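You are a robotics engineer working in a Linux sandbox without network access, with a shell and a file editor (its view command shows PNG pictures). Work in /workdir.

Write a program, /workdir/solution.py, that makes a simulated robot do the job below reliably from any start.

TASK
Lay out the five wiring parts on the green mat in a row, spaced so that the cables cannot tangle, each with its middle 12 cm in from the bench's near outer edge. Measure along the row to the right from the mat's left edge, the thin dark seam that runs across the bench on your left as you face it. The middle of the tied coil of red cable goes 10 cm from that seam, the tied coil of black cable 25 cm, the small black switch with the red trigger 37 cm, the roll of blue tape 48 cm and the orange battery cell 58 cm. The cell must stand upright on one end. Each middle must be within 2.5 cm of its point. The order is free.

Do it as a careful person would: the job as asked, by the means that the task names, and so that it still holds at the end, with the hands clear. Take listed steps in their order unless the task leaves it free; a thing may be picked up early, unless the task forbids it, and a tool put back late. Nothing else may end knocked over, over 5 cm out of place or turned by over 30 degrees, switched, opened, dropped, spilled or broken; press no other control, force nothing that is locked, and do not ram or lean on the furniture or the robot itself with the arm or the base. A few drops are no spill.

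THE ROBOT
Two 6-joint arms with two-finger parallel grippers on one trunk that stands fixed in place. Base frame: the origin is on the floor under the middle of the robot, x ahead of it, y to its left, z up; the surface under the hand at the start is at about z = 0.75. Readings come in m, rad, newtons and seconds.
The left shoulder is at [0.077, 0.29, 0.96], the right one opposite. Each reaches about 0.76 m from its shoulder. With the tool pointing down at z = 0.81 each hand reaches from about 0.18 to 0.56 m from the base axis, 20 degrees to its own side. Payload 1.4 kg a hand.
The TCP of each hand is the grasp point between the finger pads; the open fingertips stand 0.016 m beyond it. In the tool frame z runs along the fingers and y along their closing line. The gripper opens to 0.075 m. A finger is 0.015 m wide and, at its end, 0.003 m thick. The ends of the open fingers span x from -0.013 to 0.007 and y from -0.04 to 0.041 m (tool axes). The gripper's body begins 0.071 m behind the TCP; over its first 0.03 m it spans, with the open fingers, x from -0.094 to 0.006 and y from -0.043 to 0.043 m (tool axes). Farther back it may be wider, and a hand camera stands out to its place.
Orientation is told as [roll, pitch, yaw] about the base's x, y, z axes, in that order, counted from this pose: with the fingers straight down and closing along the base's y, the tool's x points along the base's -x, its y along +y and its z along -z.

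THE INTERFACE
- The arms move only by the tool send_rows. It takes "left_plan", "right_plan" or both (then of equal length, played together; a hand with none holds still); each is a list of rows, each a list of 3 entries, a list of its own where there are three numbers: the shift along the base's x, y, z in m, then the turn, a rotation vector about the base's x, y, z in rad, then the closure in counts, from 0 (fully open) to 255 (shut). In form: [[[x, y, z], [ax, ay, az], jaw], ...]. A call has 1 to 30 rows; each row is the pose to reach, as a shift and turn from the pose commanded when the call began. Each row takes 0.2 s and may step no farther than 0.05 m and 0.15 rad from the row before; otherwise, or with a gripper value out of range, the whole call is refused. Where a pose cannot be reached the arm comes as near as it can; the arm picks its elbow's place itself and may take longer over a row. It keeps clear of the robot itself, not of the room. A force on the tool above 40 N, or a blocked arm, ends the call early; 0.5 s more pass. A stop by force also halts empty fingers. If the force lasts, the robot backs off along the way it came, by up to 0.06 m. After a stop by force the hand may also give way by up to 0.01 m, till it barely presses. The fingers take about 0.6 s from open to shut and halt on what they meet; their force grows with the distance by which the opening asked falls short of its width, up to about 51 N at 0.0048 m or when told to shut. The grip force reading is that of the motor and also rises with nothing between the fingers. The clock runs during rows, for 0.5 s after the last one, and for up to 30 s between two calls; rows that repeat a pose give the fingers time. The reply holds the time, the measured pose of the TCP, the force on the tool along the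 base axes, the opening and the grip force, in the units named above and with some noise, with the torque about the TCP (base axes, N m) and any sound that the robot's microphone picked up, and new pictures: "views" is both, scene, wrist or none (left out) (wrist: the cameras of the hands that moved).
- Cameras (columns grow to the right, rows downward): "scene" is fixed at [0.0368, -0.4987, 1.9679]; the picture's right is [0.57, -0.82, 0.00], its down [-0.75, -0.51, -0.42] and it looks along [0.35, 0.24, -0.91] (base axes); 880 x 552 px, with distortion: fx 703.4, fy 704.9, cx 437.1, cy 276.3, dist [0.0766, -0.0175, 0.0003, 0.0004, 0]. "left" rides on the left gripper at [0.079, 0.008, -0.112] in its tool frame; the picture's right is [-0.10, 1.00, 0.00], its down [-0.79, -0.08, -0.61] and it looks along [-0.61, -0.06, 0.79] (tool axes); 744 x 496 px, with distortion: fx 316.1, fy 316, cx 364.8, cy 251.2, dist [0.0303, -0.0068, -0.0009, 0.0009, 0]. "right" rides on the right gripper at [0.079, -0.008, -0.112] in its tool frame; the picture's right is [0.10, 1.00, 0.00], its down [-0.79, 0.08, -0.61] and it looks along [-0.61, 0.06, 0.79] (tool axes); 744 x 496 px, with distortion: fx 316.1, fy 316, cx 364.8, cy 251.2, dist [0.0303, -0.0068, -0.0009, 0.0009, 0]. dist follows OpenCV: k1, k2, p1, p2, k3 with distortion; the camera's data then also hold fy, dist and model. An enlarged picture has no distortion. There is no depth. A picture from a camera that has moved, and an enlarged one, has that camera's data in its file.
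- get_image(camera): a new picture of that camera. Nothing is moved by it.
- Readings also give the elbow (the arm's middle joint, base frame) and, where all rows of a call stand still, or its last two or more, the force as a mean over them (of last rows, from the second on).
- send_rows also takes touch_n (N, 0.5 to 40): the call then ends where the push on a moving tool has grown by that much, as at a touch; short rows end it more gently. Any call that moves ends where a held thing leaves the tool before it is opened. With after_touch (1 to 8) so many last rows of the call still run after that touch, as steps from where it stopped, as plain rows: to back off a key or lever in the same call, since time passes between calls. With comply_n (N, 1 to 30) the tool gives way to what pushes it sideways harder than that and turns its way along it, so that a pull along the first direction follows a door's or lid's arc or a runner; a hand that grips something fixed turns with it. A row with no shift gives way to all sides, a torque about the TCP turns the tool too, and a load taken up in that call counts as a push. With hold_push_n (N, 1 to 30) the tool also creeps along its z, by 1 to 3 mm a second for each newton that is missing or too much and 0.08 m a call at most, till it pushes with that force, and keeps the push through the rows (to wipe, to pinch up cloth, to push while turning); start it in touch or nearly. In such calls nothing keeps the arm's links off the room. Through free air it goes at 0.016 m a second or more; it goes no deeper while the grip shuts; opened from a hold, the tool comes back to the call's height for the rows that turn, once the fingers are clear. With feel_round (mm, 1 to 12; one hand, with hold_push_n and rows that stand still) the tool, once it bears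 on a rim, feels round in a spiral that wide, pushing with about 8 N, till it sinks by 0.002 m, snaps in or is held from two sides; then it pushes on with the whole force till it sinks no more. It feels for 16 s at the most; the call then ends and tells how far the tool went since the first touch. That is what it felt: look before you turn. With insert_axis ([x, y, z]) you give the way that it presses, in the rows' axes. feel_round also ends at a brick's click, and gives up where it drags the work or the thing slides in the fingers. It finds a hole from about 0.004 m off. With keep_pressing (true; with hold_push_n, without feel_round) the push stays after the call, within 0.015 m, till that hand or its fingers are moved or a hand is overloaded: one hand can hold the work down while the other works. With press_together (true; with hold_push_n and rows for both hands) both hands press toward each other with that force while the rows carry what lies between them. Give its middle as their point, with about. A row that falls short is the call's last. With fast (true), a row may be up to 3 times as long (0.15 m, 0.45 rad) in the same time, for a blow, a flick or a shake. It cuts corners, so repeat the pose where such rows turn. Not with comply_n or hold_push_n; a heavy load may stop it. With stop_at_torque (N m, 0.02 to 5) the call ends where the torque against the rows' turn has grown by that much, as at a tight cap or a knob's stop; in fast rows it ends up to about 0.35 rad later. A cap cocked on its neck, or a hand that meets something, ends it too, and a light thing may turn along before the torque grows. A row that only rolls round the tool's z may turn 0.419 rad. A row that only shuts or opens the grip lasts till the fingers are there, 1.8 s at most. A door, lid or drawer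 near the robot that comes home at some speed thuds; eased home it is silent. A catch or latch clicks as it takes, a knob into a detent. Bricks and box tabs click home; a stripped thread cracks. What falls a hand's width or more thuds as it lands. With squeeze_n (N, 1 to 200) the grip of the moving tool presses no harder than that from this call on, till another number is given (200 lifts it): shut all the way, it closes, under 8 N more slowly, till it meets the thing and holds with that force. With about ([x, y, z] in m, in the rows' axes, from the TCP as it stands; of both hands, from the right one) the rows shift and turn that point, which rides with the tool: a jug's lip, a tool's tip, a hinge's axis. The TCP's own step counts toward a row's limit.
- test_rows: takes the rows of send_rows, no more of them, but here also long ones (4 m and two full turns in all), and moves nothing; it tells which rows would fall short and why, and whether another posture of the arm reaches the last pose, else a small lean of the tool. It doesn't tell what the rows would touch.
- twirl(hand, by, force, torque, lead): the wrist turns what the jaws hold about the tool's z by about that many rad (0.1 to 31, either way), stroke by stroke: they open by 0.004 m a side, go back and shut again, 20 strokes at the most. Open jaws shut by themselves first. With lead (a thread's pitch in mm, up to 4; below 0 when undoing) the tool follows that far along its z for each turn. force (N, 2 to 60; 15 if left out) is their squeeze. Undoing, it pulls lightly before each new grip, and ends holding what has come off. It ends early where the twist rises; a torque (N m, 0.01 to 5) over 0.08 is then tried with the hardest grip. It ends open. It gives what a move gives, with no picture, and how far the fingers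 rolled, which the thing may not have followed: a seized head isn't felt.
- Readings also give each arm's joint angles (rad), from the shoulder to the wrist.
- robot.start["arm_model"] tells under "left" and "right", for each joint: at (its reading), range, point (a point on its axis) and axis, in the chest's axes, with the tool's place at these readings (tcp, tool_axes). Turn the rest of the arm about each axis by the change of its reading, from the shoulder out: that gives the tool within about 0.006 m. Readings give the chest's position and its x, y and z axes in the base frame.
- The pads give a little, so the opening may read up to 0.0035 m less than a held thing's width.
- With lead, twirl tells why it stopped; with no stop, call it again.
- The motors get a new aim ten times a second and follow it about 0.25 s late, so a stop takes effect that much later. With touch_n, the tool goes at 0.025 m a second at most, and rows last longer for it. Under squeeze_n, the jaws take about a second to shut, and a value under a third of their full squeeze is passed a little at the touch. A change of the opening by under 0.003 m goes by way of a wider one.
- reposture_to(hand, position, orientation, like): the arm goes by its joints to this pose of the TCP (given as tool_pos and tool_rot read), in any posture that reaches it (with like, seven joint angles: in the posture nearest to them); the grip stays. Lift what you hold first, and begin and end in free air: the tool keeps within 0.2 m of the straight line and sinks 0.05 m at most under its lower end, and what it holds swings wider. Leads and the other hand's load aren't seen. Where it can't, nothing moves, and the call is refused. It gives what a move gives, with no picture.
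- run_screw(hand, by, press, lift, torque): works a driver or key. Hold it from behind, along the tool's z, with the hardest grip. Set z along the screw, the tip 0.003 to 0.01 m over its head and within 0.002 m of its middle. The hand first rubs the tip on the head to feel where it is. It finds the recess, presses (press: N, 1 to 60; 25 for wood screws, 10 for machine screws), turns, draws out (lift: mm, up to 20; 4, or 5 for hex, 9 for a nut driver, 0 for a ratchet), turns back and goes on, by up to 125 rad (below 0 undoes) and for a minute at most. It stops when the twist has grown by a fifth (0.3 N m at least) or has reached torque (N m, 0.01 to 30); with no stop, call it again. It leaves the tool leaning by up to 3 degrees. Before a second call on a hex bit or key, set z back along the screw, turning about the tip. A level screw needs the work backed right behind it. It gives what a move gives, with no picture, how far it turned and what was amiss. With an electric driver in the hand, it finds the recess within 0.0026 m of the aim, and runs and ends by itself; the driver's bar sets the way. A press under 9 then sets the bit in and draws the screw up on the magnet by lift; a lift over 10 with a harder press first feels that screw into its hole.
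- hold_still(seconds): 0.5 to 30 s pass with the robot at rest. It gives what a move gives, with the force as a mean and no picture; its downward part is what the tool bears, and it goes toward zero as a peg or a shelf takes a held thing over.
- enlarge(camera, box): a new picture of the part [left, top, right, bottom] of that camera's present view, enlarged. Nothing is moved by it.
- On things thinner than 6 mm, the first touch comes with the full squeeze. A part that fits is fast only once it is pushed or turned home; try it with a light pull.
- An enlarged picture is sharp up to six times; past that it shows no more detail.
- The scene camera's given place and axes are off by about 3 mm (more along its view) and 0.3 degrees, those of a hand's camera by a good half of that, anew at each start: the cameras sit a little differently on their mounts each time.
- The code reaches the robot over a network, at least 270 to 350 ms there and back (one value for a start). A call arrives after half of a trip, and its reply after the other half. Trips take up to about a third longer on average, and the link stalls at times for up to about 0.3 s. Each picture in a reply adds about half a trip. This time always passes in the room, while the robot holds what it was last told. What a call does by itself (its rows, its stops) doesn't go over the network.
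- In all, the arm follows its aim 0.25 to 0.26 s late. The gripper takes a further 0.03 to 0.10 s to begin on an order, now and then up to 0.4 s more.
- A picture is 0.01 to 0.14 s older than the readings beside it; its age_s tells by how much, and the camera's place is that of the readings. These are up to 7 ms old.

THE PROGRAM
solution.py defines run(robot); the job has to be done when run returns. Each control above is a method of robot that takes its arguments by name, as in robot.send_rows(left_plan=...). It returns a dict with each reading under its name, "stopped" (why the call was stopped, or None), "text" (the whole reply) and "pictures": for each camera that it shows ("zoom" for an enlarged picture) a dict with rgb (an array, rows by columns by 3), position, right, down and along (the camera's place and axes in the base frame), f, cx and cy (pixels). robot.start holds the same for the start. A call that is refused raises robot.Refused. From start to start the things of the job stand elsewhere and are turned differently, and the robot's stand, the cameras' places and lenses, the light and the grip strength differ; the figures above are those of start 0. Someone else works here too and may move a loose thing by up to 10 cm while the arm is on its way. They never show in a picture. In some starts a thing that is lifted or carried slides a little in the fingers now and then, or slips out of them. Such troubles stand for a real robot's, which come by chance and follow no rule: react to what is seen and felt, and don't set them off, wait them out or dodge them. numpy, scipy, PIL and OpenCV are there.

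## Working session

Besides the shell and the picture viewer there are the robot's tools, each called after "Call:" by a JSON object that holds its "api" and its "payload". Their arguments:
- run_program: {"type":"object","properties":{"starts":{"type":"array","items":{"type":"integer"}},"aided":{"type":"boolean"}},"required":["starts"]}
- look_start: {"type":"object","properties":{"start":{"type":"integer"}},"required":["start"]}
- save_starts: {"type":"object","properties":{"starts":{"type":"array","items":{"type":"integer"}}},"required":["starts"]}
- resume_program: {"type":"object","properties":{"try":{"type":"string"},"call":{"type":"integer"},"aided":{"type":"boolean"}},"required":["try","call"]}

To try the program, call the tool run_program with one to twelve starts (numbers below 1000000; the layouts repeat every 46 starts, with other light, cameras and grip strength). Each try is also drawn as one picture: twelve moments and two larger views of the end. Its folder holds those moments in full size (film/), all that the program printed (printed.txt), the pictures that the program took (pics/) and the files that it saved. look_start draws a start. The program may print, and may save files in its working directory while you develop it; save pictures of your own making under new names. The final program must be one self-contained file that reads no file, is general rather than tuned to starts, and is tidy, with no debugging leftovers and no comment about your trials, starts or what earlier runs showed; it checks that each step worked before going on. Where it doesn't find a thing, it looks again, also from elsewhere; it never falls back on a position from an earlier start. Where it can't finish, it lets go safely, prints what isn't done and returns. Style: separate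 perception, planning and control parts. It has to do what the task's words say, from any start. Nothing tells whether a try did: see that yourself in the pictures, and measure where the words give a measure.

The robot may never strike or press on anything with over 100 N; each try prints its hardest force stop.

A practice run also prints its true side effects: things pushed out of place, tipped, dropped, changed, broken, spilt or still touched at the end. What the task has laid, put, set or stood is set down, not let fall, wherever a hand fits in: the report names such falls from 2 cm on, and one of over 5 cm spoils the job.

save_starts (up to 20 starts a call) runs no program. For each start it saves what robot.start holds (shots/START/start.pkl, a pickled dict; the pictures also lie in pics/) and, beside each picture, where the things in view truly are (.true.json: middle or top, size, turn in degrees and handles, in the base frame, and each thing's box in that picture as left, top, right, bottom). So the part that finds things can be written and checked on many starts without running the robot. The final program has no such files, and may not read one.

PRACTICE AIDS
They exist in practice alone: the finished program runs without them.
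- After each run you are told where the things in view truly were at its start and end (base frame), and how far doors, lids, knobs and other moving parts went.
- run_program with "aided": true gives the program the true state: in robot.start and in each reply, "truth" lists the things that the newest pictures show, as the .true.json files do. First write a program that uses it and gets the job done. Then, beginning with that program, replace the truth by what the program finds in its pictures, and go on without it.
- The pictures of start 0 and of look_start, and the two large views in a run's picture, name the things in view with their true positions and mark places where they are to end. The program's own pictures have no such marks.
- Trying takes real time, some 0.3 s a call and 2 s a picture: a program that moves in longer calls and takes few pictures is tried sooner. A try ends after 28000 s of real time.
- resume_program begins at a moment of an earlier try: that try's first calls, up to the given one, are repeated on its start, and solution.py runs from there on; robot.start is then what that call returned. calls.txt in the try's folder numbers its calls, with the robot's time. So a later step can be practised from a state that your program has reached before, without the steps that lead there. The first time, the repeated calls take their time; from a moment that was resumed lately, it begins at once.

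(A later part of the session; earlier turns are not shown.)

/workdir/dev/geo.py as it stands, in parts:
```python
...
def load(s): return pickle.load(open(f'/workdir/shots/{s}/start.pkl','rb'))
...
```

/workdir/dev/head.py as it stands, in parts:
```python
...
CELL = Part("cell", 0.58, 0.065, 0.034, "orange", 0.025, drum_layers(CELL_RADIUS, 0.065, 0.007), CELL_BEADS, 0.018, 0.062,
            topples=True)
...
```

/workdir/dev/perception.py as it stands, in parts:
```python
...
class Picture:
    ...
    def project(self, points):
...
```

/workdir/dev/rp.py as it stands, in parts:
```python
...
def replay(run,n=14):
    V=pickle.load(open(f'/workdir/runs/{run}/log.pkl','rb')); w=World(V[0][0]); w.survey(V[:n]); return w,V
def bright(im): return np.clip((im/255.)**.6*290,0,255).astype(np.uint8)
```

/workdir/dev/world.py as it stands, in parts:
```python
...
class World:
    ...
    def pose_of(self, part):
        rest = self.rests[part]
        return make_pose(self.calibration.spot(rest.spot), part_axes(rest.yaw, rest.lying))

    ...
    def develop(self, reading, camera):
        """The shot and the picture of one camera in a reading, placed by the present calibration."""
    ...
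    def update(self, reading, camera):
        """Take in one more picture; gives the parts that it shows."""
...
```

```bash
cd /workdir; cat dev/planning.py dev/dbg.py n.sh dev/build.sh dev/rp.py
```

```text
# ----------------------------------------------------------------------------
# Planning
# ----------------------------------------------------------------------------

# Boxes to keep out of, in bench coordinates: the shelf with what stands on it, and the tools at the back.
SHELF_FRONT = 0.365
FURNITURE = [np.array([(SHELF_FRONT, -2, 0.317), (2, 2, 1)]), np.array([(0.54, -2, -1), (2, 2, 0.15)])]
ABOVE = 0.033
# Heights for carrying, with their costs: for the flat parts, and for the one that topples.
LIFTS = {False: ((0.025, 0), (0.045, 0.4), (0.085, 3)), True: ((0.015, 0), (0.045, 1.5), (0.07, 3))}
PAD = np.array([-0.002, 0.0, 0.007])
CAMERA_PLACE = np.array([0.079, 0.0, -0.112])
CLEAR_VIEW = np.array([-np.sin(0.28), 0.0, np.cos(0.28)])


def box_distance(points, corners):
    outside = np.maximum(corners[0] - points, points - corners[1])
    return np.linalg.norm(np.maximum(outside, 0), axis=-1) + np.minimum(outside.max(-1), 0)


def line_of(start, end, count):
    """Poses along the straight way from one pose to another, both included."""
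    shift, turn = pose_step(start, end)
    shares = np.linspace(0, 1, count)[:, None]
    return make_pose(start[:3, 3] + shares * shift, rotation(shares * turn) @ start[:3, :3])


class Room:
    """Tells what a hand can reach and how much room it has among the furniture and a layout of parts."""

    def __init__(self, world, layout):
        self.world, self.layout, self.calibration = world, layout, world.calibration
        self.to_bench = np.linalg.inv(self.calibration.bench)
        self.trees = {part: cKDTree(transform(pose, part.beads)) for part, pose in layout.items()}

    def reach(self, hand, poses):
        """How far inside its limits the arm is at these poses: 1 is ample, below 0 is out of reach."""
        joints, stretch = self.calibration.joints_for(hand, poses)
        limits = self.world.arms[hand].limits
        to_limit = np.minimum(joints - limits[:, 0], limits[:, 1] - joints).min(-1)
        outward = np.linalg.norm(poses[..., :2, 3] - self.world.arms[hand].base[:2], axis=-1)
        return np.minimum.reduce([(to_limit - 0.06) / 0.25, (stretch - 0.005) / 0.03, (outward - 0.17) / 0.05,
                                  np.ones_like(stretch)])

    def furniture_gap(self, points):
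        x, y, z = (local := transform(self.to_bench, points.reshape(-1, 3))).T
        cells = [(x - REAR_XS[0]) / REAR_CELL, (y - REAR_YS[0]) / REAR_CELL]
        beside = np.hypot(map_coordinates(self.world.clutter_distance, cells, order=0, mode="nearest"),
                          np.maximum(REAR_XS[0] - x, 0))
        gaps = [np.hypot(beside, np.maximum(z - CLUTTER_HEIGHT, 0))] + [box_distance(local, piece) for piece in FURNITURE]
        return np.minimum.reduce(gaps).reshape(points.shape[:-1])

    def gap(self, points, radii, without=None):
        """The least room, over the last axis, between balls and the furniture or the parts."""
        gaps = [self.furniture_gap(points)]
        for part, tree in self.trees.items():
            if part is not without:
                gaps.append(tree.query(points, distance_upper_bound=0.12)[0] - BEAD_RADIUS - 0.008 * part.topples)
        return (np.minimum.reduce(gaps) - radii).min(-1)

    def hand_gap(self, hand, poses, opening, touching=None):
        """The room around the arm and its fingers; the fingers may touch one part, and come near the mat."""
        centres, radii = self.world.arms[hand].balls(poses)
        above_mat = (centres[..., 2] - radii).min(-1) - MAT_Z
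        return np.minimum.reduce([above_mat, self.gap(centres, radii),
                                  self.gap(transform(poses, finger_points(opening)), 0, touching)])

    def approach_gap(self, hand, poses, opening, touching=None):
        """The room for coming straight down on these poses."""
        return np.minimum(self.hand_gap(hand, poses, opening, touching),
                          self.hand_gap(hand, shifted(poses, ABOVE * UP), opening, touching))

    def hover(self, hand, grasp):
        """A pose to look from: over the grasp, or lower and farther back where the shelf is in the way."""
        shifts = box((0, -0.025, -0.05, -0.08), (0,), (0.06, 0.05, 0.042, ABOVE))
        poses = shifted(grasp, shifts @ self.calibration.bench[:3, :3].T)
        gaps = np.minimum(self.hand_gap(hand, poses, FULL_OPENING), 0.024)
        return poses[np.argmax(gaps + shifts @ [0.08, 0, 0.1] + 0.03 * np.minimum(self.reach(hand, poses), 0))]

    def row_costs(self, part, outcomes):
        """How much a part at these poses would crowd the others, where they are and where they are to go."""
        beads = transform(outcomes, part.beads)
        costs = crowding(self.gap(beads, BEAD_RADIUS, part))
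        for other in PARTS:
            if other is not part:
                apart = np.linalg.norm((beads - self.world.point_of(other))[..., :2], axis=-1).min(-1)
                costs = costs + 0.3 * ramp(apart - other.radius, 0.05, 0.0)
                if other in self.layout and np.linalg.norm(self.layout[other][:3, 3] - self.world.point_of(other)) > 0.02:
                    costs = costs + 5 * ramp(self.trees[other].query(beads)[0].min(-1), 0.06, 0.02)
        return costs

    def before_shelf(self, hand, poses):
        """The poses, drawn back till the wrist could rise past the shelf."""
        centres, radii = self.world.arms[hand].balls(poses)
        local = transform(self.to_bench, centres)
        depth = np.where(local[..., 2] > poses[..., 2:3, 3] - MAT_Z + 0.09, local[..., 0] + radii, 0).max(-1)
        return shifted(poses, np.maximum(depth - SHELF_FRONT + 0.04, 0)[..., None] * -self.calibration.bench[:3, 0])

    def travel(self, hand, start, end):
        """A way for the open hand: out from under the shelf, up, across by the joints, down and in. Gives (gap, way)."""
        best = (-np.inf, None)
        for height in MAT_Z + np.array([0.06, 0.09, 0.12, 0.16, 0.21]):
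            ends = np.array([start, end])
            raised = shifted(ends, np.maximum(height - ends[:, 2:3, 3], 0) * UP)
            gates = self.before_shelf(hand, raised)
            across = self.calibration.true_pose(hand, np.linspace(*self.calibration.joints_for(hand, gates)[0], 16))
            across[:, 2, 3] = np.maximum(across[:, 2, 3], np.linspace(*gates[:, 2, 3], 16))
            across = np.concatenate([gates[:1], self.before_shelf(hand, across[1:-1]), gates[1:]])
            way = np.concatenate([self.lead_out(hand, start, gates[0]), across, self.lead_out(hand, end, gates[1])[::-1]])
            gaps = np.minimum(self.hand_gap(hand, way, FULL_OPENING), 0.035) + 0.03 * np.minimum(self.reach(hand, way), 0)
            if gaps.min() + gaps.mean() > best[0] + 0.002:
                best = (gaps.min() + gaps.mean(), gaps.min() - min(gaps[0], 0), way)
            if gaps[6:-6].min() > 0.034:
                break
        return best[1:]

    def lead_out(self, hand, pose, gate):
        """Poses from a low one to a higher one farther back, rising as early as the shelf allows."""
        rise = (gate[2, 3] - pose[2, 3]) * UP
        leads = np.array([np.concatenate([line_of(pose, shifted(pose, share * rise), 2),
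                                          line_of(shifted(pose, share * rise), shifted(gate, (share - 1) * rise), 5)[1:]])
                          for share in (1, 0.6, 0.3, 0)])
        gaps = np.minimum(self.hand_gap(hand, leads[:, 1:], FULL_OPENING).min(1), 0.03)
        return leads[np.argmax(gaps)]

    def look_pose(self, hand, target, tilt=0.2, roll=0.0, swing=0.0, distance=0.3):
        """A pose with the target in the clear part of the hand's camera, as like the wished one as there is room for."""
        offsets = box(np.arange(-0.6, 0.61, 0.15), (-0.8, -0.4, 0, 0.4, 0.8), (-0.3, 0, 0.3))
        offsets = np.vstack([np.c_[offsets, np.full(len(offsets), farther)] for farther in (0, -0.05, 0.06, 0.12)])
        outward = target - self.world.arms[hand].base
        axes = tool_axes(np.arctan2(outward[1], outward[0]) + swing + offsets[:, 2], tilt + offsets[:, 0],
                         roll + offsets[:, 1])
        in_tool = CAMERA_PLACE + (distance + offsets[:, 3:]) * CLEAR_VIEW
        poses = make_pose(target - np.einsum("nab,nb->na", axes, in_tool), axes)
        costs = np.abs(offsets) @ [1, 0.6, 1, 4]
        usable = (self.reach(hand, poses) > 0.3) & (poses[:, 2, 3] > MAT_Z + 0.3 * distance)
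        for index in np.flatnonzero(usable)[np.argsort(costs[usable])]:
            if self.hand_gap(hand, poses[index], FULL_OPENING) > 0.035:
                return poses[index]
        return None


import pickle as _pk
_LOG=[]; _T={}
def note(*a):
    with np.printoptions(precision=3,suppress=True,linewidth=200), open('note.txt','a') as f: print(*a,file=f)
def _things(s):
    for t in s.get('truth') or []:
        n={'trigger switch':SWITCH,'lithium cell':CELL,'masking tape':TAPE}.get(t['name'])
        if t['name']=='tied cable hank': n=RED if t['size'][0]>0.12 else BLACK
        if n: _T[n]=(np.array(t['centre']),t['yaw'],t.get('tilt'))
        if 'mat' in t['name']: _T['bench']=np.array([t['top'][0]-.25,t['top'][1]+.581])
    return _T
_send=Driver.send
def _dsend(self,hand,steps,**o):
    p0=read_pose(self.reading,hand); r=_send(self,hand,steps,**o); p1=read_pose(self.reading,hand); d,w=pose_step(p0,p1); R=self.reading
    note('   send',hand[0],len(steps),'d',(steps[-1][0]*1000).round(),'err',((d-steps[-1][0])*1000).round(1),'deg',np.degrees(Rotation.from_matrix(rotation(w)@rotation(steps[-1][1]).T).magnitude()).round(1),'at',self.pose(hand)[:3,3],'F',R[hand+'_contact_force'],'w',R[hand+'_grip_width'],R[hand+'_grasp_force'],' '.join(o),(r or '').replace('stopped in row','STOP').replace('the force on the tool','F')[:70])
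    return r
Driver.send=_dsend
_snap=Driver.snap
def _dsnap(self,camera):
    v=_snap(self,camera); _LOG.append(v); _things(v[0]); return v
Driver.snap=_dsnap
def report(world):
    note('EST bench',world.calibration['bench'],_T.get('bench'),world.bench_found)
    for p in PARTS:
        if p in world.rests: note('   ',p.name,world.pose_of(p)[:3,3],round(np.degrees(world.rests[p].yaw)),world.rests[p].lying,'| true',*_T.get(p,()))
def save_log(): _pk.dump(_LOG,open('log.pkl','wb'))

def _wrap(name,show):
    f=getattr(Job,name)
    def g(self,*a,**k):
        r=f(self,*a,**k); show(self,a,r); return r
    setattr(Job,name,g)
def _d(m): return None if m is None else '%s %s open %.3f cost %.1f tilt %.0f lift %.0f grasp %s to %s'%(m.part.name,m.hand,m.opening,m.cost,np.degrees(np.arccos(min(1,-m.grasp[2,2]))),(m.way[0][2,3]-m.grasp[2,3])*1000,m.grasp[:3,3].round(3),m.outcome[:2,3].round(3))
_wrap('survey',lambda s,a,r:(report(s.world),note('views',len(s.views))))
_wrap('look',lambda s,a,r:note('  look',a[0],' '.join('%s%s'%(p.name[:3],(s.world.pose_of(p)[:2,3]*1000).round().astype(int))+('L' if s.world.rests[p].lying else '')+('' if p not in _T else 'e%s'%((s.world.pose_of(p)[:2,3]-_T[p][0][:2])*1000).round().astype(int)) for p in PARTS if p in r),'#%d'%(len(_LOG)-1)))
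_wrap('approach',lambda s,a,r:note('APPROACHED',_d(r)))
_wrap('descend',lambda s,a,r:note('DESCEND',r,((s.driver.pose(a[0].hand)-a[0].grasp)[:3,3]*1000).round(1)))
_wrap('carry',lambda s,a,r:note('CARRY',r))
_wrap('drag',lambda s,a,r:note('DRAG',r))
_wrap('find',lambda s,a,r:note('FIND',a[0].name,r))
_wrap('perform',lambda s,a,r:note('PERFORMED',a[0].part.name,'miss %.3f'%s.world.miss(a[0].part)))
_wrap('finish',lambda s,a,r:(report(s.world),save_log()))
_cm=choose_move
def choose_move(*a):
    import time; t=time.process_time(); m=_cm(*a); note('CHOSE',_d(m),'%.1fs'%(time.process_time()-t)); return m
_ji=Job.__init__
def _init(self,robot):
    _ji(self,robot); _LOG.extend(self.views); _things(robot.start)
Job.__init__=_init
sed 's/   send/s/; s/ \+/ /g; s/\[ /[/g; s/\. / /g; s/\.\]/]/g' /workdir/runs/$1/note.txt
cd /workdir/dev; cat head.py kinematics.py perception.py estimation.py world.py planning.py moves.py control.py job.py "$@" > ../solution.py
import pickle,sys,time
exec(''.join(open(f+'.py').read() for f in('head','kinematics','perception','estimation','world','planning','moves')))
from geo import load
np.set_printoptions(precision=3,suppress=True,linewidth=170)
def replay(run,n=14):
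    V=pickle.load(open(f'/workdir/runs/{run}/log.pkl','rb')); w=World(V[0][0]); w.survey(V[:n]); return w,V
def bright(im): return np.clip((im/255.)**.6*290,0,255).astype(np.uint8)
```

```bash
cd /workdir; cat dev/perception.py; cat dev/kinematics.py
```

```text
# ----------------------------------------------------------------------------
# Perception
# ----------------------------------------------------------------------------

# Pixels that the open gripper may cover in the left hand's camera; the right one sees it mirrored.
GRIPPER_OUTLINE = np.array([
    (278, 205), (297, 226), (297, 385), (362, 385), (362, 345), (450, 338), (436, 225), (446, 190), (458, 192),
    (492, 230), (582, 292), (645, 362), (560, 496), (195, 496), (120, 358), (150, 326), (246, 246)])


def colour_maps(rgb, usable):
    """Per-pixel evidence, 0 to 1, for each part's colour; also lightness and green tint."""
    rgb = rgb.astype(np.float32)
    r, g, b = cv2.split(cv2.GaussianBlur(rgb, (0, 0), 0.7))
    warm = (r - np.maximum(g, b)) / (r + 25)
    yellow = (g - b) / (np.abs(r - b) + 8)
    maps = {
        "red": ramp(warm, 0.2, 0.42) * ramp(yellow, 0.2, 0.1),
        "orange": ramp((r - b) / (r + 25), 0.3, 0.55) * ramp(yellow, 0.12, 0.22) * ramp(yellow, 0.72, 0.6),
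        "blue": ramp((b - np.maximum(g, r)) / (b + 12), 0.12, 0.28),
        "light": (r + g + b) / 3,
    }
    sharp_tint = g - (r + b) / 2
    r, g, b = cv2.split(cv2.GaussianBlur(rgb, (0, 0), 1.0))
    tint = g - (r + b) / 2
    mat = (tint > 0.15 * g + 2) & (usable > 0)
    mat_tint, mat_level = (float(np.median(tint[mat])), float(np.median(g[mat]))) if mat.sum() > 500 else (18., 60.)
    dark = ramp(np.maximum(np.maximum(r, g), b), mat_level, 0.75 * mat_level)
    maps["black"] = ramp(tint, 0.5 * mat_tint, 0.2 * mat_tint) * dark * ramp(warm, 0.25, 0.12) * (1 - maps["blue"])
    maps["mat"] = ramp(tint, 0.15 * mat_tint, 0.4 * mat_tint)
    maps["tint"] = sharp_tint / mat_tint
    return maps


class Picture:
    """A camera picture with its colour evidence and the camera's pose."""

    def __init__(self, camera, data, pose, hidden=()):
        self.rgb = np.asarray(data["rgb"])
        self.position, self.axes = pose[:3, 3], pose[:3, :3]
        self.lens = np.array([[data["f"], 0, data["cx"]], [0, data.get("fy", data["f"]), data["cy"]], [0, 0, 1.]])
        self.distortion = np.array(data.get("dist", np.zeros(5)), float)
        self.usable = np.ones(self.rgb.shape[:2], np.float32)
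        if camera in HANDS:
            outline = GRIPPER_OUTLINE if camera == "left" else GRIPPER_OUTLINE * [-1, 1] + [730, 0]
            cv2.fillPoly(self.usable, [outline.astype(np.int32)], 0)
        for centre, radius in hidden:
            self.hide_ball(centre, radius)
        self.maps = colour_maps(self.rgb, self.usable)

    def hide_ball(self, centre, radius):
        """Mark the pixels that a ball covers as unusable."""
        ray = centre - self.position
        if ray @ self.axes[:, 2] < max(0.4 * np.linalg.norm(ray), radius + 0.02):
            return
        rim = centre + disc(radius, 0) @ frame_along(ray, self.axes[:, 1]).T
        cv2.fillConvexPoly(self.usable, cv2.convexHull(self.project(rim).astype(np.int32)), 0)

    def project(self, points):
        local = (np.asarray(points, float) - self.position) @ self.axes
        depth = np.maximum(local[..., 2], 1e-6)
        x, y = np.clip(local[..., 0] / depth, -2, 2), np.clip(local[..., 1] / depth, -2, 2)
        r2 = np.minimum(x * x + y * y, 3)
        k1, k2, p1, p2, k3 = self.distortion
        gain = 1 + r2 * (k1 + r2 * (k2 + r2 * k3))
        u = (x * gain + 2 * p1 * x * y + p2 * (r2 + 2 * x * x)) * self.lens[0, 0] + self.lens[0, 2]
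        v = (y * gain + p1 * (r2 + 2 * y * y) + 2 * p2 * x * y) * self.lens[1, 1] + self.lens[1, 2]
        return np.stack([np.where(local[..., 2] > 0.01, u, -99), v], -1)

    def bearing(self, points):
        """Directions to points, in the camera's own axes."""
        return unit((np.asarray(points) - self.position) @ self.axes)

    def shows(self, points):
        """The share of the points that lie in the usable part of the picture."""
        return float(self.window(np.asarray(points)[None]).usable.mean())

    def window(self, points):
        return Window(self, self.project(points))

    def top_view(self, xs, ys, height):
        x, y = np.meshgrid(xs, ys, indexing="ij")
        return self.window(np.stack([x, y, np.full_like(x, height)], -1))


class Window:
    """A picture's maps, resampled at a grid of pixels."""

    def __init__(self, picture, pixels):
        self.picture = picture
        self.u, self.v = np.moveaxis(pixels, -1, 0).astype(np.float32)
        self.usable = self.resample(picture.usable)

    def resample(self, image):
        return cv2.remap(image, self.u, self.v, cv2.INTER_LINEAR)

    def __getitem__(self, name):
        return self.resample(self.picture.maps[name])


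@dataclass
class Sighting:
    """A part as one picture shows it."""
    centre: np.ndarray
    yaw: float
    lying: bool
    quality: float
    visible: float
    scale: float

    @property
    def good(self):
        return self.quality > 0.55 and self.visible > 0.55 and 0.75 < self.scale < 1.3


class Matcher:
    """Fits a part's drawn outline to one picture, near a given place."""

    SIZE = 128

    def __init__(self, picture, part, place, lying=False):
        self.picture, self.part, self.lying = picture, part, lying
        self.start = np.array([place[0], place[1], MAT_Z + part.centre_height(lying)])
        ray = self.start - picture.position
        self.axes = frame_along(ray, picture.axes[:, 1])
        self.focal = self.SIZE / 2 * np.linalg.norm(ray) / (1.5 * part.radius)
        u, v = np.meshgrid(*[(np.arange(self.SIZE) - self.SIZE / 2) / self.focal] * 2)
        self.view = picture.window(picture.position + np.stack([u, v, np.ones_like(u)], -1) @ self.axes.T)
        self.colour = self.view[part.colour] * self.view.usable
        self.gain = cv2.GaussianBlur(self.colour - 0.5 * self.view.usable, (0, 0), 0.8)
        self.light, self.mat = self.view["light"], self.view["mat"]

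    def centre(self, guess):
        ray = self.axes @ [guess[0], guess[1], 0] + self.start - self.picture.position
        return self.picture.position + ray * (self.start[2] - self.picture.position[2]) / min(ray[2], -1e-3)

    def draw(self, guess):
        """Paint the part at a guess (two shifts across the view, yaw, scale), far pieces first."""
        turn = part_axes(guess[2], self.lying) * guess[3]
        offset = self.centre(guess) - self.picture.position
        layers = sorted(self.part.layers, key=lambda layer: -np.linalg.norm(turn @ layer.depth_point + offset))
        canvas = np.zeros((self.SIZE, self.SIZE), np.uint8)
        for layer in layers:
            local = (layer.pieces @ turn.T + offset) @ self.axes
            pixels = local[..., :2] / np.maximum(local[..., 2:], 0.01) * self.focal + self.SIZE / 2
            for piece in np.round(pixels * 16).astype(np.int32):
                cv2.fillConvexPoly(canvas, cv2.convexHull(piece), layer.paint, cv2.LINE_8, 4)
        return canvas

    def overlap(self, canvas):
        """Intersection over union of the part's colour, as drawn and as seen."""
        drawn = (canvas == COLOURED).astype(np.uint8)
        both = float((self.colour * drawn).sum())
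        around = float((self.colour * cv2.dilate(drawn, np.ones((11, 11)))).sum())
        return both / (float((drawn * self.view.usable).sum()) + around - both + 1e-6)

    def label_match(self, canvas):
        """How well a pale label on a dark body, neither of them green, explains the picture."""
        body = (canvas >= BODY) & (self.view.usable > 0.5)
        label = canvas[body] == LABEL
        if not 10 < label.sum() < body.sum() - 10:
            return 0.0
        light = self.light[body]
        contrast = (light[label].mean() - light.mean()) * np.sqrt(label.mean() / (1 - label.mean()))
        return float(contrast / (light.std() + 3) - 0.4 * self.mat[body].mean())

    def score(self, guess):
        canvas = self.draw(guess)
        if self.part.labelled:
            return 0.4 * self.overlap(canvas) + 0.6 * self.label_match(canvas)
        return cv2.sumElems(self.gain * canvas)[0]

    def fit(self, yaws):
        """Best match, starting from the best of the given yaws."""
        directed = self.part.directed or self.lying
        guess = max(([0, 0, yaw, 1] for yaw in (yaws if directed else [0.0])), key=self.score)
        guess = climb(self.score, guess, [0.006, 0.006, 0.2 * directed, 0.06])
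        canvas = self.draw(guess)
        quality = self.score(guess) if self.part.labelled else self.overlap(canvas)
        visible = float(((canvas > 0) * self.view.usable).sum()) / max(np.count_nonzero(canvas), 1)
        return Sighting(self.centre(guess), guess[2], self.lying, quality, visible, guess[3])


def colour_spots(picture, part, xs, ys, count=3):
    """Places where a patch of the part's colour and of about its size stands out in the top view."""
    view = picture.top_view(xs, ys, MAT_Z + part.centre_height(False))
    colour = view[part.colour] * view.usable
    cell = xs[1] - xs[0]
    width = part.spot_size / cell
    response = cv2.GaussianBlur(colour, (0, 0), 0.4 * width) - 0.9 * cv2.GaussianBlur(colour, (0, 0), 0.8 * width)
    spots = []
    for _ in range(count):
        _, peak, _, (j, i) = cv2.minMaxLoc(response)
        if peak < 0.06:
            break
        spots.append(np.array([xs[i], ys[j]]))
        cv2.circle(response, (j, i), int(max(0.6 * width, 0.03 / cell)), 0, -1)
    return spots


def match_at(picture, part, spot):
    """Fit the part to the patch of its colour at a spot."""
    if part.labelled:
        trials = [(spot - (yaw_matrix(yaw) @ TRIGGER)[:2], yaw) for yaw in np.arange(0, 2 * np.pi, np.pi / 10)]
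        place, yaw = max(trials, key=lambda t: Matcher(picture, part, t[0]).score([0, 0, t[1], 1]))
        return Matcher(picture, part, place).fit([yaw])
    yaws = np.arange(0, np.pi, np.pi / 8)
    found = Matcher(picture, part, spot).fit(yaws)
    if np.linalg.norm(found.centre[:2] - spot) > 0.012:
        found = Matcher(picture, part, found.centre).fit(yaws)
    if part.topples:
        fallen = Matcher(picture, part, meet_height(picture.position, found.centre, MAT_Z + CELL_RADIUS), True)
        fallen = fallen.fit(yaws)
        if fallen.good and fallen.quality > found.quality + 0.08:
            return fallen
    return found


def find_part(picture, part, xs, ys, allowed=lambda sighting: True):
    """The best sighting of a part in the region spanned by xs and ys, or None."""
    best = None
    for spot in colour_spots(picture, part, xs, ys):
        found = match_at(picture, part, spot)
        if found.good and allowed(found) and (best is None or found.quality > best.quality):
            best = found
            if best.quality > 0.72:
                break
    return best


def find_edge(picture, near, far):
    """Two points of the bench's near outer edge, where its pale strip ends, or None."""
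    cell = 0.001
    xs, ys = np.arange(near - 0.08, far + 0.08, cell), np.arange(-0.8, 0.8, 0.008)
    view = picture.top_view(xs, ys, MAT_Z)
    light, mat = np.log(view["light"] + 15), view["mat"]

    def band(image, start, end):
        """Mean over the rows from start to end, counted from each row."""
        return np.roll(uniform_filter1d(image, end - start, axis=0), -(start + end) // 2, 0)

    x, y = np.meshgrid(xs, ys, indexing="ij")
    distance = np.sqrt((x - picture.position[0]) ** 2 + (y - picture.position[1]) ** 2 +
                       (MAT_Z - picture.position[2]) ** 2)
    whole = (band(view.usable, -12, 26) > 0.99) & (distance < 0.0026 * picture.lens[0, 0])
    step = band(light, 0, 4) - band(light, -4, 0)
    strip = np.minimum(band(light, 3, 9) - band(light, -10, -4), 0.35 + band(light, 3, 9) - band(light, 18, 26))
    evidence = ramp(strip, 0.2, 0.6) * whole * (0.5 + band(mat, 18, 50) - band(mat, -30, -6))
    evidence[:30], evidence[-50:] = 0, 0

    columns = np.arange(len(ys))
    best = (0, None)
    for slope in np.arange(-0.2, 0.2, 0.005):
        shear = np.float32([[1, 0, 0], [slope * 0.008 / cell, 1, slope * ys[0] / cell]])
        votes = cv2.warpAffine(evidence.astype(np.float32), shear, evidence.shape[::-1],
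                               flags=cv2.WARP_INVERSE_MAP | cv2.INTER_LINEAR).sum(1)
        if votes.max() > best[0]:
            best = (votes.max(), votes.argmax() + slope * ys / cell)
    if best[0] < 15:
        return None
    rows = np.clip(np.round(best[1]).astype(int), 8, len(xs) - 9)
    columns = columns[evidence[rows, columns] > 0.3]
    around = rows[columns][None] + np.arange(-7, 8)[:, None]
    x = xs[rows[columns] - 7 + step[around, columns].argmax(0)] - cell / 2
    y = ys[columns]
    keep = np.ones(len(x), bool)
    for tolerance in (0.005, 0.003, 0.002):
        if keep.sum() < 12:
            return None
        line = np.polyfit(y[keep], x[keep], 1)
        keep = np.abs(np.polyval(line, y) - x) < tolerance
    if keep.sum() < 12:
        return None
    ends = np.percentile(y[keep], [15, 85])
    return np.stack([np.polyval(line, ends), ends, [MAT_Z, MAT_Z]], 1)


def find_loops(picture, xs, ys):
    """Middles of the flat loops of green wire that are wholly in view."""
    cell = xs[1] - xs[0]
    view = picture.top_view(xs, ys, MAT_Z + 0.002)
    ridge = cv2.morphologyEx(view["tint"], cv2.MORPH_TOPHAT, round_kernel(0.014 / cell))
    wire = ((ridge > 0.4) & (view["tint"] > 1.0) & (view.usable > 0.9)).astype(np.uint8)
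    wire = cv2.morphologyEx(wire, cv2.MORPH_CLOSE, round_kernel(0.02 / cell))
    wire = cv2.morphologyEx(wire, cv2.MORPH_OPEN, round_kernel(0.006 / cell))
    covered = np.maximum(1 - view.usable, np.maximum(view["red"], view["black"]))
    loops = []
    for contour in cv2.findContours(wire, cv2.RETR_EXTERNAL, cv2.CHAIN_APPROX_SIMPLE)[0]:
        hull = cv2.convexHull(contour)
        moments = cv2.moments(hull)
        diameter = 2 * cell * np.sqrt(moments["m00"] / np.pi)
        if not 0.75 * LOOP_DIAMETER < diameter < 1.3 * LOOP_DIAMETER:
            continue
        j, i = moments["m10"] / moments["m00"], moments["m01"] / moments["m00"]
        area = cv2.dilate(cv2.fillConvexPoly(np.zeros_like(wire), hull, 1), round_kernel(0.008 / cell))
        roundness = diameter / cell / 2 / cv2.minEnclosingCircle(hull)[1]
        at_border = area[0].any() or area[-1].any() or area[:, 0].any() or area[:, -1].any()
        if roundness > 0.8 and not at_border and covered[area > 0].mean() < 0.03:
            loops.append(np.array([xs[0] + i * cell, ys[0] + j * cell, MAT_Z + 0.002]))
    return loops



def find_bare_mat(picture, points, cell):
    """For a grid of points on the mat: where the picture shows them sharply enough, and where it shows them smooth."""
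    view = picture.window(points)
    light = np.log(cv2.GaussianBlur(view["light"], (0, 0), 0.001 / cell) + 25)
    detail = light - cv2.GaussianBlur(light, (0, 0), 0.003 / cell)
    rough = np.sqrt(cv2.GaussianBlur(detail ** 2, (0, 0), 0.004 / cell)) > 0.022
    near = np.linalg.norm(points - picture.position, axis=-1) < 0.002 * picture.lens[0, 0]
    shown = near & (cv2.erode(view.usable, round_kernel(0.02 / cell)) > 0.99)
    return shown, shown & ~rough & (view["orange"] + view["black"] < 0.5)


# ----------------------------------------------------------------------------
# Arm kinematics
# ----------------------------------------------------------------------------

JOINTS = [0, 1, 3, 4, 5, 6]
FULL_OPENING = 0.075
FINGERTIP = 0.016
# The gripper's body, the camera and its stalk as balls in the tool's frame.
HAND_BALLS = np.vstack([box((-0.066, -0.022), (-0.045, 0, 0.045), (-0.1,)), box((-0.044,), (-0.02, 0.02), (-0.14,)),
                        box((0.081,), (0,), (-0.116, -0.132)), box((0.02, 0.048), (0,), (-0.135,))])
HAND_RADII = np.array([0.03] * 6 + [0.04] * 2 + [0.022] * 4)
# The wrist and its motor as balls: ahead of the wrist's centre, along its link, and radius.
MOTOR_BALLS = np.array([(0, 0, 0.045), (0.045, -0.01, 0.042), (0.075, -0.014, 0.034), (0.075, 0.008, 0.034)])
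LINK_RADIUS = 0.045


def tool_axes(heading, tilt, roll):
    """The tool's axes when it leans forward by tilt along a heading and is rolled about its length."""
    angles = np.stack(np.broadcast_arrays(heading, -np.asarray(tilt), roll), -1)
    return Rotation.from_euler("ZYZ", angles.reshape(-1, 3)).as_matrix().reshape(angles.shape + (3,)) @ DOWN_POSE


def read_pose(reading, hand):
    axes = Rotation.from_euler("xyz", reading[f"{hand}_tool_rot"]).as_matrix() @ DOWN_POSE
    return make_pose(reading[f"{hand}_tool_pos"], axes)


def read_joints(reading, hand):
    return np.array(reading[f"{hand}_joint angles"])[JOINTS]


def finger_points(opening):
    """Points on the two fingers, which widen and thicken from their tips, in the tool's frame."""
    points = []
    for back in (0, 0.006, 0.012, 0.018, 0.025, 0.033, 0.043, 0.055, 0.07):
        thickness = np.interp(back, (0, 0.025, 0.071), (0.003, 0.008, 0.03))
        across = np.linspace(-0.008 - 0.75 * back, 0.006, 3 + int(back / 0.02))
        faces = np.array([0, thickness]) + opening / 2
        points.append(box(across, np.append(faces, -faces), (FINGERTIP - back,)))
    return np.vstack(points)


class Arm:
    """One arm: a turning base, three parallel joints, a wrist swing and a roll."""

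    def __init__(self, model, chest):
        self.home, self.limits = np.array(model["at"])[JOINTS], np.array(model["range"])[JOINTS]
        self.points = transform(chest, np.array(model["point"])[JOINTS])
        self.axes = unit(np.array(model["axis"])[JOINTS] @ chest[:3, :3].T)
        self.tool = chest @ make_pose(model["tcp"], Rotation.from_matrix(np.transpose(model["tool_axes"])).as_matrix())
        self.base, shoulder, elbow, wrist, swing, roll = self.points
        along = np.linalg.lstsq(self.axes[4:].T, roll - swing, rcond=None)[0][0]
        centre = swing + along * self.axes[4]
        self.centre_in_tool = (centre - self.tool[:3, 3]) @ self.tool[:3, :3]
        outward = unit((wrist - self.base) * [1, 1, 0])
        self.shoulder_out, self.shoulder_z = (shoulder - self.base) @ outward, shoulder[2]
        self.lengths = np.linalg.norm([elbow - shoulder, wrist - elbow, centre - wrist], axis=1)
        self.home_angles = self.link_angles(self.tool)[0]
        side = np.cross(UP, outward)
        senses = [UP, side, side, side, np.cross(side, centre - wrist), self.tool[:3, 2]]
        self.signs = np.sign(np.sum(self.axes * senses, 1))

    def links(self, joints):
        """How each link has moved from the model's posture."""
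        turns = rotation((joints - self.home)[..., None] * self.axes)
        links = make_pose(self.points - np.einsum("...jab,jb->...ja", turns, self.points), turns)
        for joint in range(1, 6):
            links[..., joint, :, :] = links[..., joint - 1, :, :] @ links[..., joint, :, :]
        return links

    def forward(self, joints):
        return self.links(joints)[..., -1, :, :] @ self.tool

    def levers(self, joints):
        """The lever of the hand's weight about each joint."""
        links = self.links(joints)
        axes = np.einsum("...jab,jb->...ja", links[..., :3, :3], self.axes)
        points = np.einsum("...jab,jb->...ja", links[..., :3, :3], self.points) + links[..., :3, 3]
        hand = transform(links[..., -1, :, :] @ self.tool, 0.7 * self.centre_in_tool[None])
        return np.sum(axes * np.cross(UP, hand - points), -1)

    def link_angles(self, poses):
        """Angles between the links, the stretch that is left, and shoulder, elbow, wrist and wrist centre."""
        centre, pointing = transform(poses, self.centre_in_tool[None])[..., 0, :], poses[..., :3, 2]
        outward = unit((centre - self.base) * [1, 1, 0])
        side = np.cross(UP, outward)
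        last = unit(pointing - side * np.sum(pointing * side, -1, keepdims=True))
        shoulder = np.append(self.base[:2], self.shoulder_z) + outward * self.shoulder_out
        wrist = centre - self.lengths[2] * last
        span, chord = np.linalg.norm(wrist - shoulder, axis=-1, keepdims=True), unit(wrist - shoulder)
        upper_length, lower_length = self.lengths[:2]
        rise = np.arccos(np.clip((upper_length ** 2 + span ** 2 - lower_length ** 2) / (2 * upper_length * span), -1, 1))
        upper = chord * np.cos(rise) - np.cross(side, chord) * np.sin(rise)
        elbow = shoulder + upper_length * upper
        lower, swing = unit(wrist - elbow), np.cross(side, last)
        angles = np.stack([np.arctan2(outward[..., 1], outward[..., 0]), signed_angle(UP, upper, side),
                           signed_angle(upper, lower, side), signed_angle(lower, last, side),
                           signed_angle(last, pointing, swing), signed_angle(swing, poses[..., :3, 0], pointing)], -1)
        return angles, upper_length + lower_length - span[..., 0], np.stack([shoulder, elbow, wrist, centre], -2)

    def balls(self, poses):
        """Centres and radii of balls that cover the arm, its wrist motor and its hand, without the fingers."""
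        shoulder, elbow, wrist, centre = np.moveaxis(self.link_angles(poses)[2][..., None, :], -3, 0)
        shares = np.linspace(0, 1, 6)[:, None]
        last = unit(centre - wrist)
        ahead = np.cross(last, unit(np.cross(UP, centre - self.base)))
        motor = centre + MOTOR_BALLS[:, :1] * ahead + MOTOR_BALLS[:, 1:2] * last
        centres = [shoulder + shares * (elbow - shoulder), elbow + shares * (wrist - elbow), motor, transform(poses, HAND_BALLS)]
        return np.concatenate(centres, -2), np.concatenate([np.full(12, LINK_RADIUS), MOTOR_BALLS[:, 2], HAND_RADII])

    def inverse(self, poses):
        """Joint angles for poses, and the stretch that is left there."""
        angles, stretch, _ = self.link_angles(poses)
        return self.home + self.signs * wrap(angles - self.home_angles), stretch
```

```bash
cd /workdir; sh n.sh 010_start4 | grep -n 'cell' | head -40; ls runs/010_start4 runs/010_start4/film; cat runs/010_start4/printed.txt
```

```text
20: cell [0.272 0.117 0.782] 0 False | true [0.272 0.112 0.783] -107.0 3
68:CHOSE cell right open 0.062 cost 0.5 tilt 0 lift 15 grasp [0.27 0.118 0.802] to [0.369 -0.31 ] 0.4s
72:APPROACHED cell right open 0.062 cost 0.6 tilt 0 lift 15 grasp [0.271 0.117 0.802] to [0.369 -0.311]
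87:PERFORMED cell miss inf
88:CHOSE cell right open 0.062 cost 2.4 tilt 30 lift 15 grasp [0.32 -0.286 0.771] to [0.369 -0.311] 0.3s
91:APPROACHED cell right open 0.062 cost 2.4 tilt 30 lift 15 grasp [0.319 -0.286 0.771] to [0.369 -0.311]
104:PERFORMED cell miss inf
105:CHOSE cell right open 0.062 cost 3.0 tilt 35 lift 45 grasp [0.383 -0.284 0.772] to [0.369 -0.311] 0.4s
108:APPROACHED cell right open 0.062 cost 3.0 tilt 35 lift 45 grasp [0.382 -0.283 0.772] to [0.369 -0.311]
125:PERFORMED cell miss 0.002
196: cell [0.371 -0.311 0.782] 0 False | true [0.372 -0.313 0.782] -88.0 180
runs/010_start4:
calls.txt
film
film.png
log.pkl
note.txt
pics
printed.txt
solution.py

runs/010_start4/film:
00_0s.png
01_19s.png
02_46s.png
03_64s.png
04_85s.png
05_103s.png
06_131s.png
07_156s.png
08_186s.png
09_223s.png
10_279s.png
11_303s.png
All five parts are at their points.
```

```bash
cd /workdir; sh n.sh 010_start4 | sed -n 66,126p | cut -c1-260
```

```text
 look left red[372 167]e[-1 4] tap[641 -155]e[0 3] #17
PERFORMED red coil miss 0.005
CHOSE cell right open 0.062 cost 0.5 tilt 0 lift 15 grasp [0.27 0.118 0.802] to [0.369 -0.31 ] 0.4s
s l 22 d [-146 325 166] err [2.7 -1.1 -0.3] deg 0.7 at [0.203 0.499 1 ] F [2.2, 1.3, -0.2] w 0.0751 0.0 
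s r 21 d [69 632 -136] err [1 -1.9 6.6] deg 0.5 at [0.271 0.117 0.869] F [-4.1, -9.5, -1.1] w 0.0725 0.0 
 look right red[371 167]e[-2 4] cel[272 116]e[0 4] #18
APPROACHED cell right open 0.062 cost 0.6 tilt 0 lift 15 grasp [0.271 0.117 0.802] to [0.369 -0.311]
s r 4 d [0 -0 -33] err [1.5 3 3.8] deg 0.7 at [0.272 0.12 0.839] F [-2.3, -3.8, 1.7] w 0.0623 0.0 
s r 1 d [-2 -3 -0] err [-0.9 -1.1 -3.2] deg 0.5 at [0.27 0.116 0.836] F [-2.5, -2.6, 0.4] w 0.0623 0.1 
s r 6 d [1 1 -34] err [0.8 2.2 3 ] deg 0.2 at [0.272 0.12 0.805] F [-0.3, 0.3, 1.3] w 0.0623 0.1 touch_n 
s r 1 d [-1 -2 -3] err [-0.5 -0.5 -2.7] deg 0.2 at [0.27 0.117 0.8 ] F [0.5, 0.7, 0.3] w 0.0623 0.2 touch_n 
DESCEND True [-0.6 -0.6 -2.3]
s r 2 d [0 0 0] err [-0.4 -0.4 -0.1] deg 0.2 at [0.27 0.116 0.8 ] F [0.3, 0.2, 0.6] w 0.0174 24.6 squeeze_n 
s r 3 d [-0 -0 15] err [-2.2 -4.5 -12.6] deg 1.3 at [0.267 0.111 0.803] F [0.2, -0.4, -2.2] w 0.0174 25.4 
s r 1 d [2 5 13] err [0.1 -1.4 -2.2] deg 0.6 at [0.269 0.115 0.812] F [3.5, 7.9, -2.3] w 0.0174 24.6 
s r 24 d [103 -435 -0] err [0 3.5 10.6] deg 1.5 at [0.366 -0.307 0.826] F [-0.2, -0.4, -0.9] w 0.0003 0.2 STOP 24 (right hand): the held thing left the tool; the commanded pose
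CARRY False
s r 2 d [0 0 0] err [0 0.4 -0.1] deg 0.1 at [0.366 -0.306 0.826] F [1.4, -0.5, -0.4] w 0.0621 0.1 
s r 6 d [-0 0 60] err [-4.3 -0 -5.8] deg 1.1 at [0.362 -0.307 0.88 ] F [1.6, -0.3, -2.3] w 0.0621 0.1 
s r 1 d [4 0 6] err [1.7 -0.2 0.4] deg 0.1 at [0.368 -0.306 0.887] F [4.3, -0.1, -2.1] w 0.0751 0.1 
 look right tap[640 -155]e[-1 3] cel[328 -271]Le[-2 0] #19
PERFORMED cell miss inf
CHOSE cell right open 0.062 cost 2.4 tilt 30 lift 15 grasp [0.32 -0.286 0.771] to [0.369 -0.311] 0.3s
s r 14 d [-49 20 -55] err [2.1 0.6 3.5] deg 1.1 at [0.321 -0.286 0.834] F [2.8, 1.1, -0.2] w 0.0751 0.1 
 look right swi[373 -95]e[1 3] cel[328 -271]Le[-2 0] #20
APPROACHED cell right open 0.062 cost 2.4 tilt 30 lift 15 grasp [0.319 -0.286 0.771] to [0.369 -0.311]
s r 4 d [-2 0 -29] err [2.5 -0.2 3.5] deg 1.1 at [0.322 -0.286 0.807] F [-0.5, -1.6, 2.8] w 0.0618 0.1 
s r 6 d [-2 0 -37] err [-0.6 -0.5 0.4] deg 0.3 at [0.319 -0.286 0.772] F [-1.1, 0.7, 1.3] w 0.0618 0.0 touch_n 
DESCEND True [-0.6 -0.7 0.8]
s r 2 d [0 0 0] err [-1.3 0.6 -1.7] deg 0.2 at [0.317 -0.286 0.77 ] F [1.1, -1.2, 0.4] w 0.0174 24.5 squeeze_n 
s r 3 d [-0 -0 15] err [-4.3 -0.3 -5.4] deg 1.3 at [0.313 -0.286 0.78 ] F [0.6, 0.4, -3.2] w 0.0174 24.8 
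s r 1 d [4 0 5] err [0.4 0.2 1.9] deg 0.3 at [0.317 -0.286 0.786] F [2.1, -0.9, -2.5] w 0.0174 24.6 
s r 30 d [45 -37 25] err [0.6 0.9 0.1] deg 1.6 at [0.368 -0.32 0.816] F [0.7, 1.3, -0.5] w 0.0 0.0 STOP 30 (right hand): the held thing left the tool; the commanded pose
CARRY False
s r 2 d [0 0 0] err [0.1 0 0.3] deg 0.1 at [0.368 -0.319 0.816] F [0.1, 1.1, 0.3] w 0.0615 0.0 
s r 6 d [-0 0 60] err [-0.8 1.3 -3.6] deg 0.7 at [0.367 -0.319 0.873] F [2.8, -1.3, -2.2] w 0.0615 0.0 
s r 1 d [1 -1 4] err [0.2 0.1 1.7] deg 0.3 at [0.368 -0.319 0.878] F [1.2, -0.2, -0.9] w 0.0745 0.2 
 look right swi[372 -95]e[0 3] tap[640 -155]e[-1 3] cel[382 -269]Le[-3 -1] #21
PERFORMED cell miss inf
CHOSE cell right open 0.062 cost 3.0 tilt 35 lift 45 grasp [0.383 -0.284 0.772] to [0.369 -0.311] 0.4s
s r 5 d [18 36 -48] err [-2.8 -0.1 -1.7] deg 0.9 at [0.38 -0.284 0.83 ] F [-3.2, 0.3, -1.6] w 0.0745 0.1 
 look right cel[381 -269]Le[-4 -1] #22
APPROACHED cell right open 0.062 cost 3.0 tilt 35 lift 45 grasp [0.382 -0.283 0.772] to [0.369 -0.311]
s r 4 d [2 1 -26] err [5.3 -1.8 7.3] deg 1.5 at [0.388 -0.284 0.812] F [-2.1, -0.3, 1.0] w 0.0626 0.0 
s r 1 d [-6 1 -0] err [1.7 -0.3 -0.3] deg 0.6 at [0.384 -0.284 0.812] F [0.2, 0.1, 1.0] w 0.0626 0.0 
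s r 7 d [-1 1 -40] err [-0.5 0 1.4] deg 0.3 at [0.381 -0.283 0.773] F [0.8, -0.1, 2.6] w 0.0626 0.0 touch_n 
DESCEND True [-1.1 0.3 1.3]
s r 2 d [0 0 0] err [-2.6 0.1 -2.5] deg 0.7 at [0.379 -0.283 0.771] F [-1.4, 0.5, 2.0] w 0.0174 24.1 squeeze_n 
s r 5 d [-0 0 45] err [-3.7 1.1 -7.9] deg 1.1 at [0.375 -0.282 0.808] F [2.7, -0.6, -4.2] w 0.0174 24.2 
s r 1 d [4 -1 8] err [1 -0 1] deg 0.1 at [0.38 -0.282 0.816] F [0.1, -0.3, -3.7] w 0.0174 24.5 
s r 18 d [-19 -13 29] err [2.5 -0.3 5.5] deg 0.8 at [0.363 -0.302 0.846] F [-0.4, -1.5, 1.9] w 0.0174 23.9 
s r 8 d [0 0 -51] err [0.2 0.6 3.4] deg 0.2 at [0.363 -0.302 0.801] F [-0.7, 0.4, 5.5] w 0.0174 23.6 touch_n 
s r 7 d [0 0 0] err [0.1 -0.4 -0.1] deg 0.8 at [0.363 -0.302 0.801] F [-1.4, 0.6, 5.5] w 0.0174 23.6 hold_push_n insert_axis 
CARRY True
s r 2 d [0 0 0] err [0 0 0.2] deg 0.1 at [0.363 -0.302 0.801] F [-0.9, 0.3, 1.4] w 0.0618 0.2 
s r 6 d [-0 -0 61] err [-4.5 -2 -9.7] deg 0.9 at [0.359 -0.305 0.851] F [-0.1, -1.0, -2.3] w 0.0618 0.1 
s r 1 d [5 2 10] err [1.1 -0.3 1.2] deg 0.2 at [0.364 -0.303 0.862] F [-0.1, -0.7, -2.4] w 0.0618 0.0 
s r 1 d [-1 0 -1] err [1.2 0.7 0.9] deg 0.1 at [0.365 -0.301 0.862] F [2.3, 1.1, -0.9] w 0.0748 0.1 
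 look right cel[370 -311]e[-2 2] #23
PERFORMED cell miss 0.002
CHOSE tape right open 0.044 cost 1.6 tilt 30 lift 25 grasp [0.625 -0.19 0.771] to [0.369 -0.211] 0.1s
```

```bash
cd /workdir; grep -n -i -B2 -A2 'left the tool\|held' runs/010_start4/calls.txt | cut -c1-400 | head -30; head -5 runs/010_start4/calls.txt | cut -c1-300; ls runs/010_start4/pics | head -40
```

```text
1 2.7 s send_rows
2 6.4 s send_rows
3 6.7 s get_image
4 9.2 s send_rows
5 9.5 s get_image
000_left.json
000_left.png
000_right.json
000_right.png
000_scene.json
000_scene.png
004_left.json
004_left.png
006_left.json
006_left.png
009_left.json
009_left.png
011_left.json
011_left.png
014_left.json
014_left.png
016_left.json
016_left.png
020_right.json
020_right.png
023_right.json
023_right.png
025_right.json
025_right.png
028_right.json
028_right.png
030_right.json
030_right.png
033_scene.json
033_scene.png
036_right.json
036_right.png
052_right.json
052_right.png
057_left.json
057_left.png
079_left.json
079_left.png
083_right.json
083_right.png
```

```bash
cd /workdir; sed -n 82,118p runs/010_start4/calls.txt | tr '\n' ';'; ls runs/010_start4/pics | grep png | tail -22 | tr '\n' ' '; python3 - <<'E'
import pickle
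V=pickle.load(open('/workdir/runs/010_start4/log.pkl','rb'))
for i in (18,19,20,21,22,23):
    for t in V[i][0]['truth']:
        if 'cell' in t['name']: print(i,V[i][0]['t'],t)
print(V[19][0]['text'])
E
```

```text
82 164.5 s send_rows;83 165.9 s send_rows;84 166.9 s send_rows;85 174.5 s send_rows;86 176.1 s send_rows;87 178.2 s send_rows;88 179.7 s send_rows;89 180.0 s get_image;90 182.7 s send_rows;91 183.0 s get_image;92 185.8 s send_rows;93 186.8 s send_rows;94 189.3 s send_rows;95 192.6 s send_rows;96 194.4 s send_rows;97 195.4 s send_rows;98 199.8 s send_rows;99 202.8 s send_rows;100 205.0 s send_rows;101 207.0 s send_rows;102 209.0 s send_rows;103 210.1 s send_rows;104 211.6 s send_rows;105 211.9 s get_image;106 215.2 s send_rows;107 215.5 s get_image;108 218.5 s send_rows;109 220.8 s send_rows;110 223.2 s send_rows;111 224.8 s send_rows;112 226.2 s send_rows;113 229.2 s send_rows;114 230.7 s send_rows;115 232.8 s send_rows;116 235.0 s send_rows;117 236.9 s send_rows;118 238.9 s send_rows;025_right.png 028_right.png 030_right.png 033_scene.png 036_right.png 052_right.png 057_left.png 079_left.png 083_right.png 098_right.png 101_right.png 113_right.png 115_right.png 132_right.png 134_right.png 150_right.png 154_left.png 165_left.png 167_left.png 184_left.png 186_left.png 188_scene.png 18 128.8 {'name': 'lithium cell', 'centre': [0.272, 0.112, 0.783], 'size': [0.018, 0.018, 0.065], 'yaw': -107.0, 'tilt': 3, 'foot_top_z': [0.75, 0.816]}
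19 151.6 {'name': 'lithium cell', 'centre': [0.33, -0.271, 0.759], 'size': [0.018, 0.018, 0.065], 'yaw': -32.0, 'tilt': 90, 'foot_top_z': [0.748, 0.77]}
20 156.2 {'name': 'lithium cell', 'centre': [0.33, -0.271, 0.759], 'size': [0.018, 0.018, 0.065], 'yaw': -32.0, 'tilt': 90, 'foot_top_z': [0.748, 0.77]}
21 179.7 {'name': 'lithium cell', 'centre': [0.385, -0.268, 0.759], 'size': [0.018, 0.018, 0.065], 'yaw': -177.0, 'tilt': 90, 'foot_top_z': [0.746, 0.772]}
22 182.7 {'name': 'lithium cell', 'centre': [0.385, -0.268, 0.759], 'size': [0.018, 0.018, 0.065], 'yaw': -177.0, 'tilt': 90, 'foot_top_z': [0.746, 0.772]}
23 211.6 {'name': 'lithium cell', 'centre': [0.372, -0.313, 0.782], 'size': [0.018, 0.018, 0.065], 'yaw': -88.0, 'tilt': 180, 'foot_top_z': [0.75, 0.815]}
taken
```

```bash
cd /workdir/dev; cat > t23.py <<'E'
exec(open('rp.py').read())
w,V=replay('010_start4')
outs=[]
for i in (18,19,20,21,22,23):
    rd,cam=V[i]
    w.update(rd,cam)
    sh,p=w.develop(rd,cam)
    c=w.pose_of(CELL)[:3,3]
    u,v=p.project(c).astype(int)
    im=cv2.copyMakeBorder(p.rgb,80,80,80,80,0)[v:v+160,u:u+160]
    outs.append(cv2.resize(bright(im),(480,480),interpolation=cv2.INTER_CUBIC))
cv2.imwrite('/tmp/cell.png',np.vstack([np.hstack(outs[:3]),np.hstack(outs[3:])])[...,::-1])
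E
python3 t23.py && echo ok
```

```text
Traceback (most recent call last):
  File "/workdir/dev/t23.py", line 11, in <module>
    outs.append(cv2.resize(bright(im),(480,480),interpolation=cv2.INTER_CUBIC))
                ~~~~~~~~~~^^^^^^^^^^^^^^^^^^^^^^^^^^^^^^^^^^^^^^^^^^^^^^^^^^^^
cv2.error: OpenCV(4.12.0) /io/opencv/modules/imgproc/src/resize.cpp:4208: error: (-215:Assertion failed) !ssize.empty() in function 'resize'
```

```bash
cd /workdir/dev; sed -i 's/    c=w.pose_of(CELL)\[:3,3\]/    c=np.array([t for t in rd["truth"] if "cell" in t["name"]][0]["centre"])/' t23.py; python3 t23.py && echo ok
```

```text
ok
```

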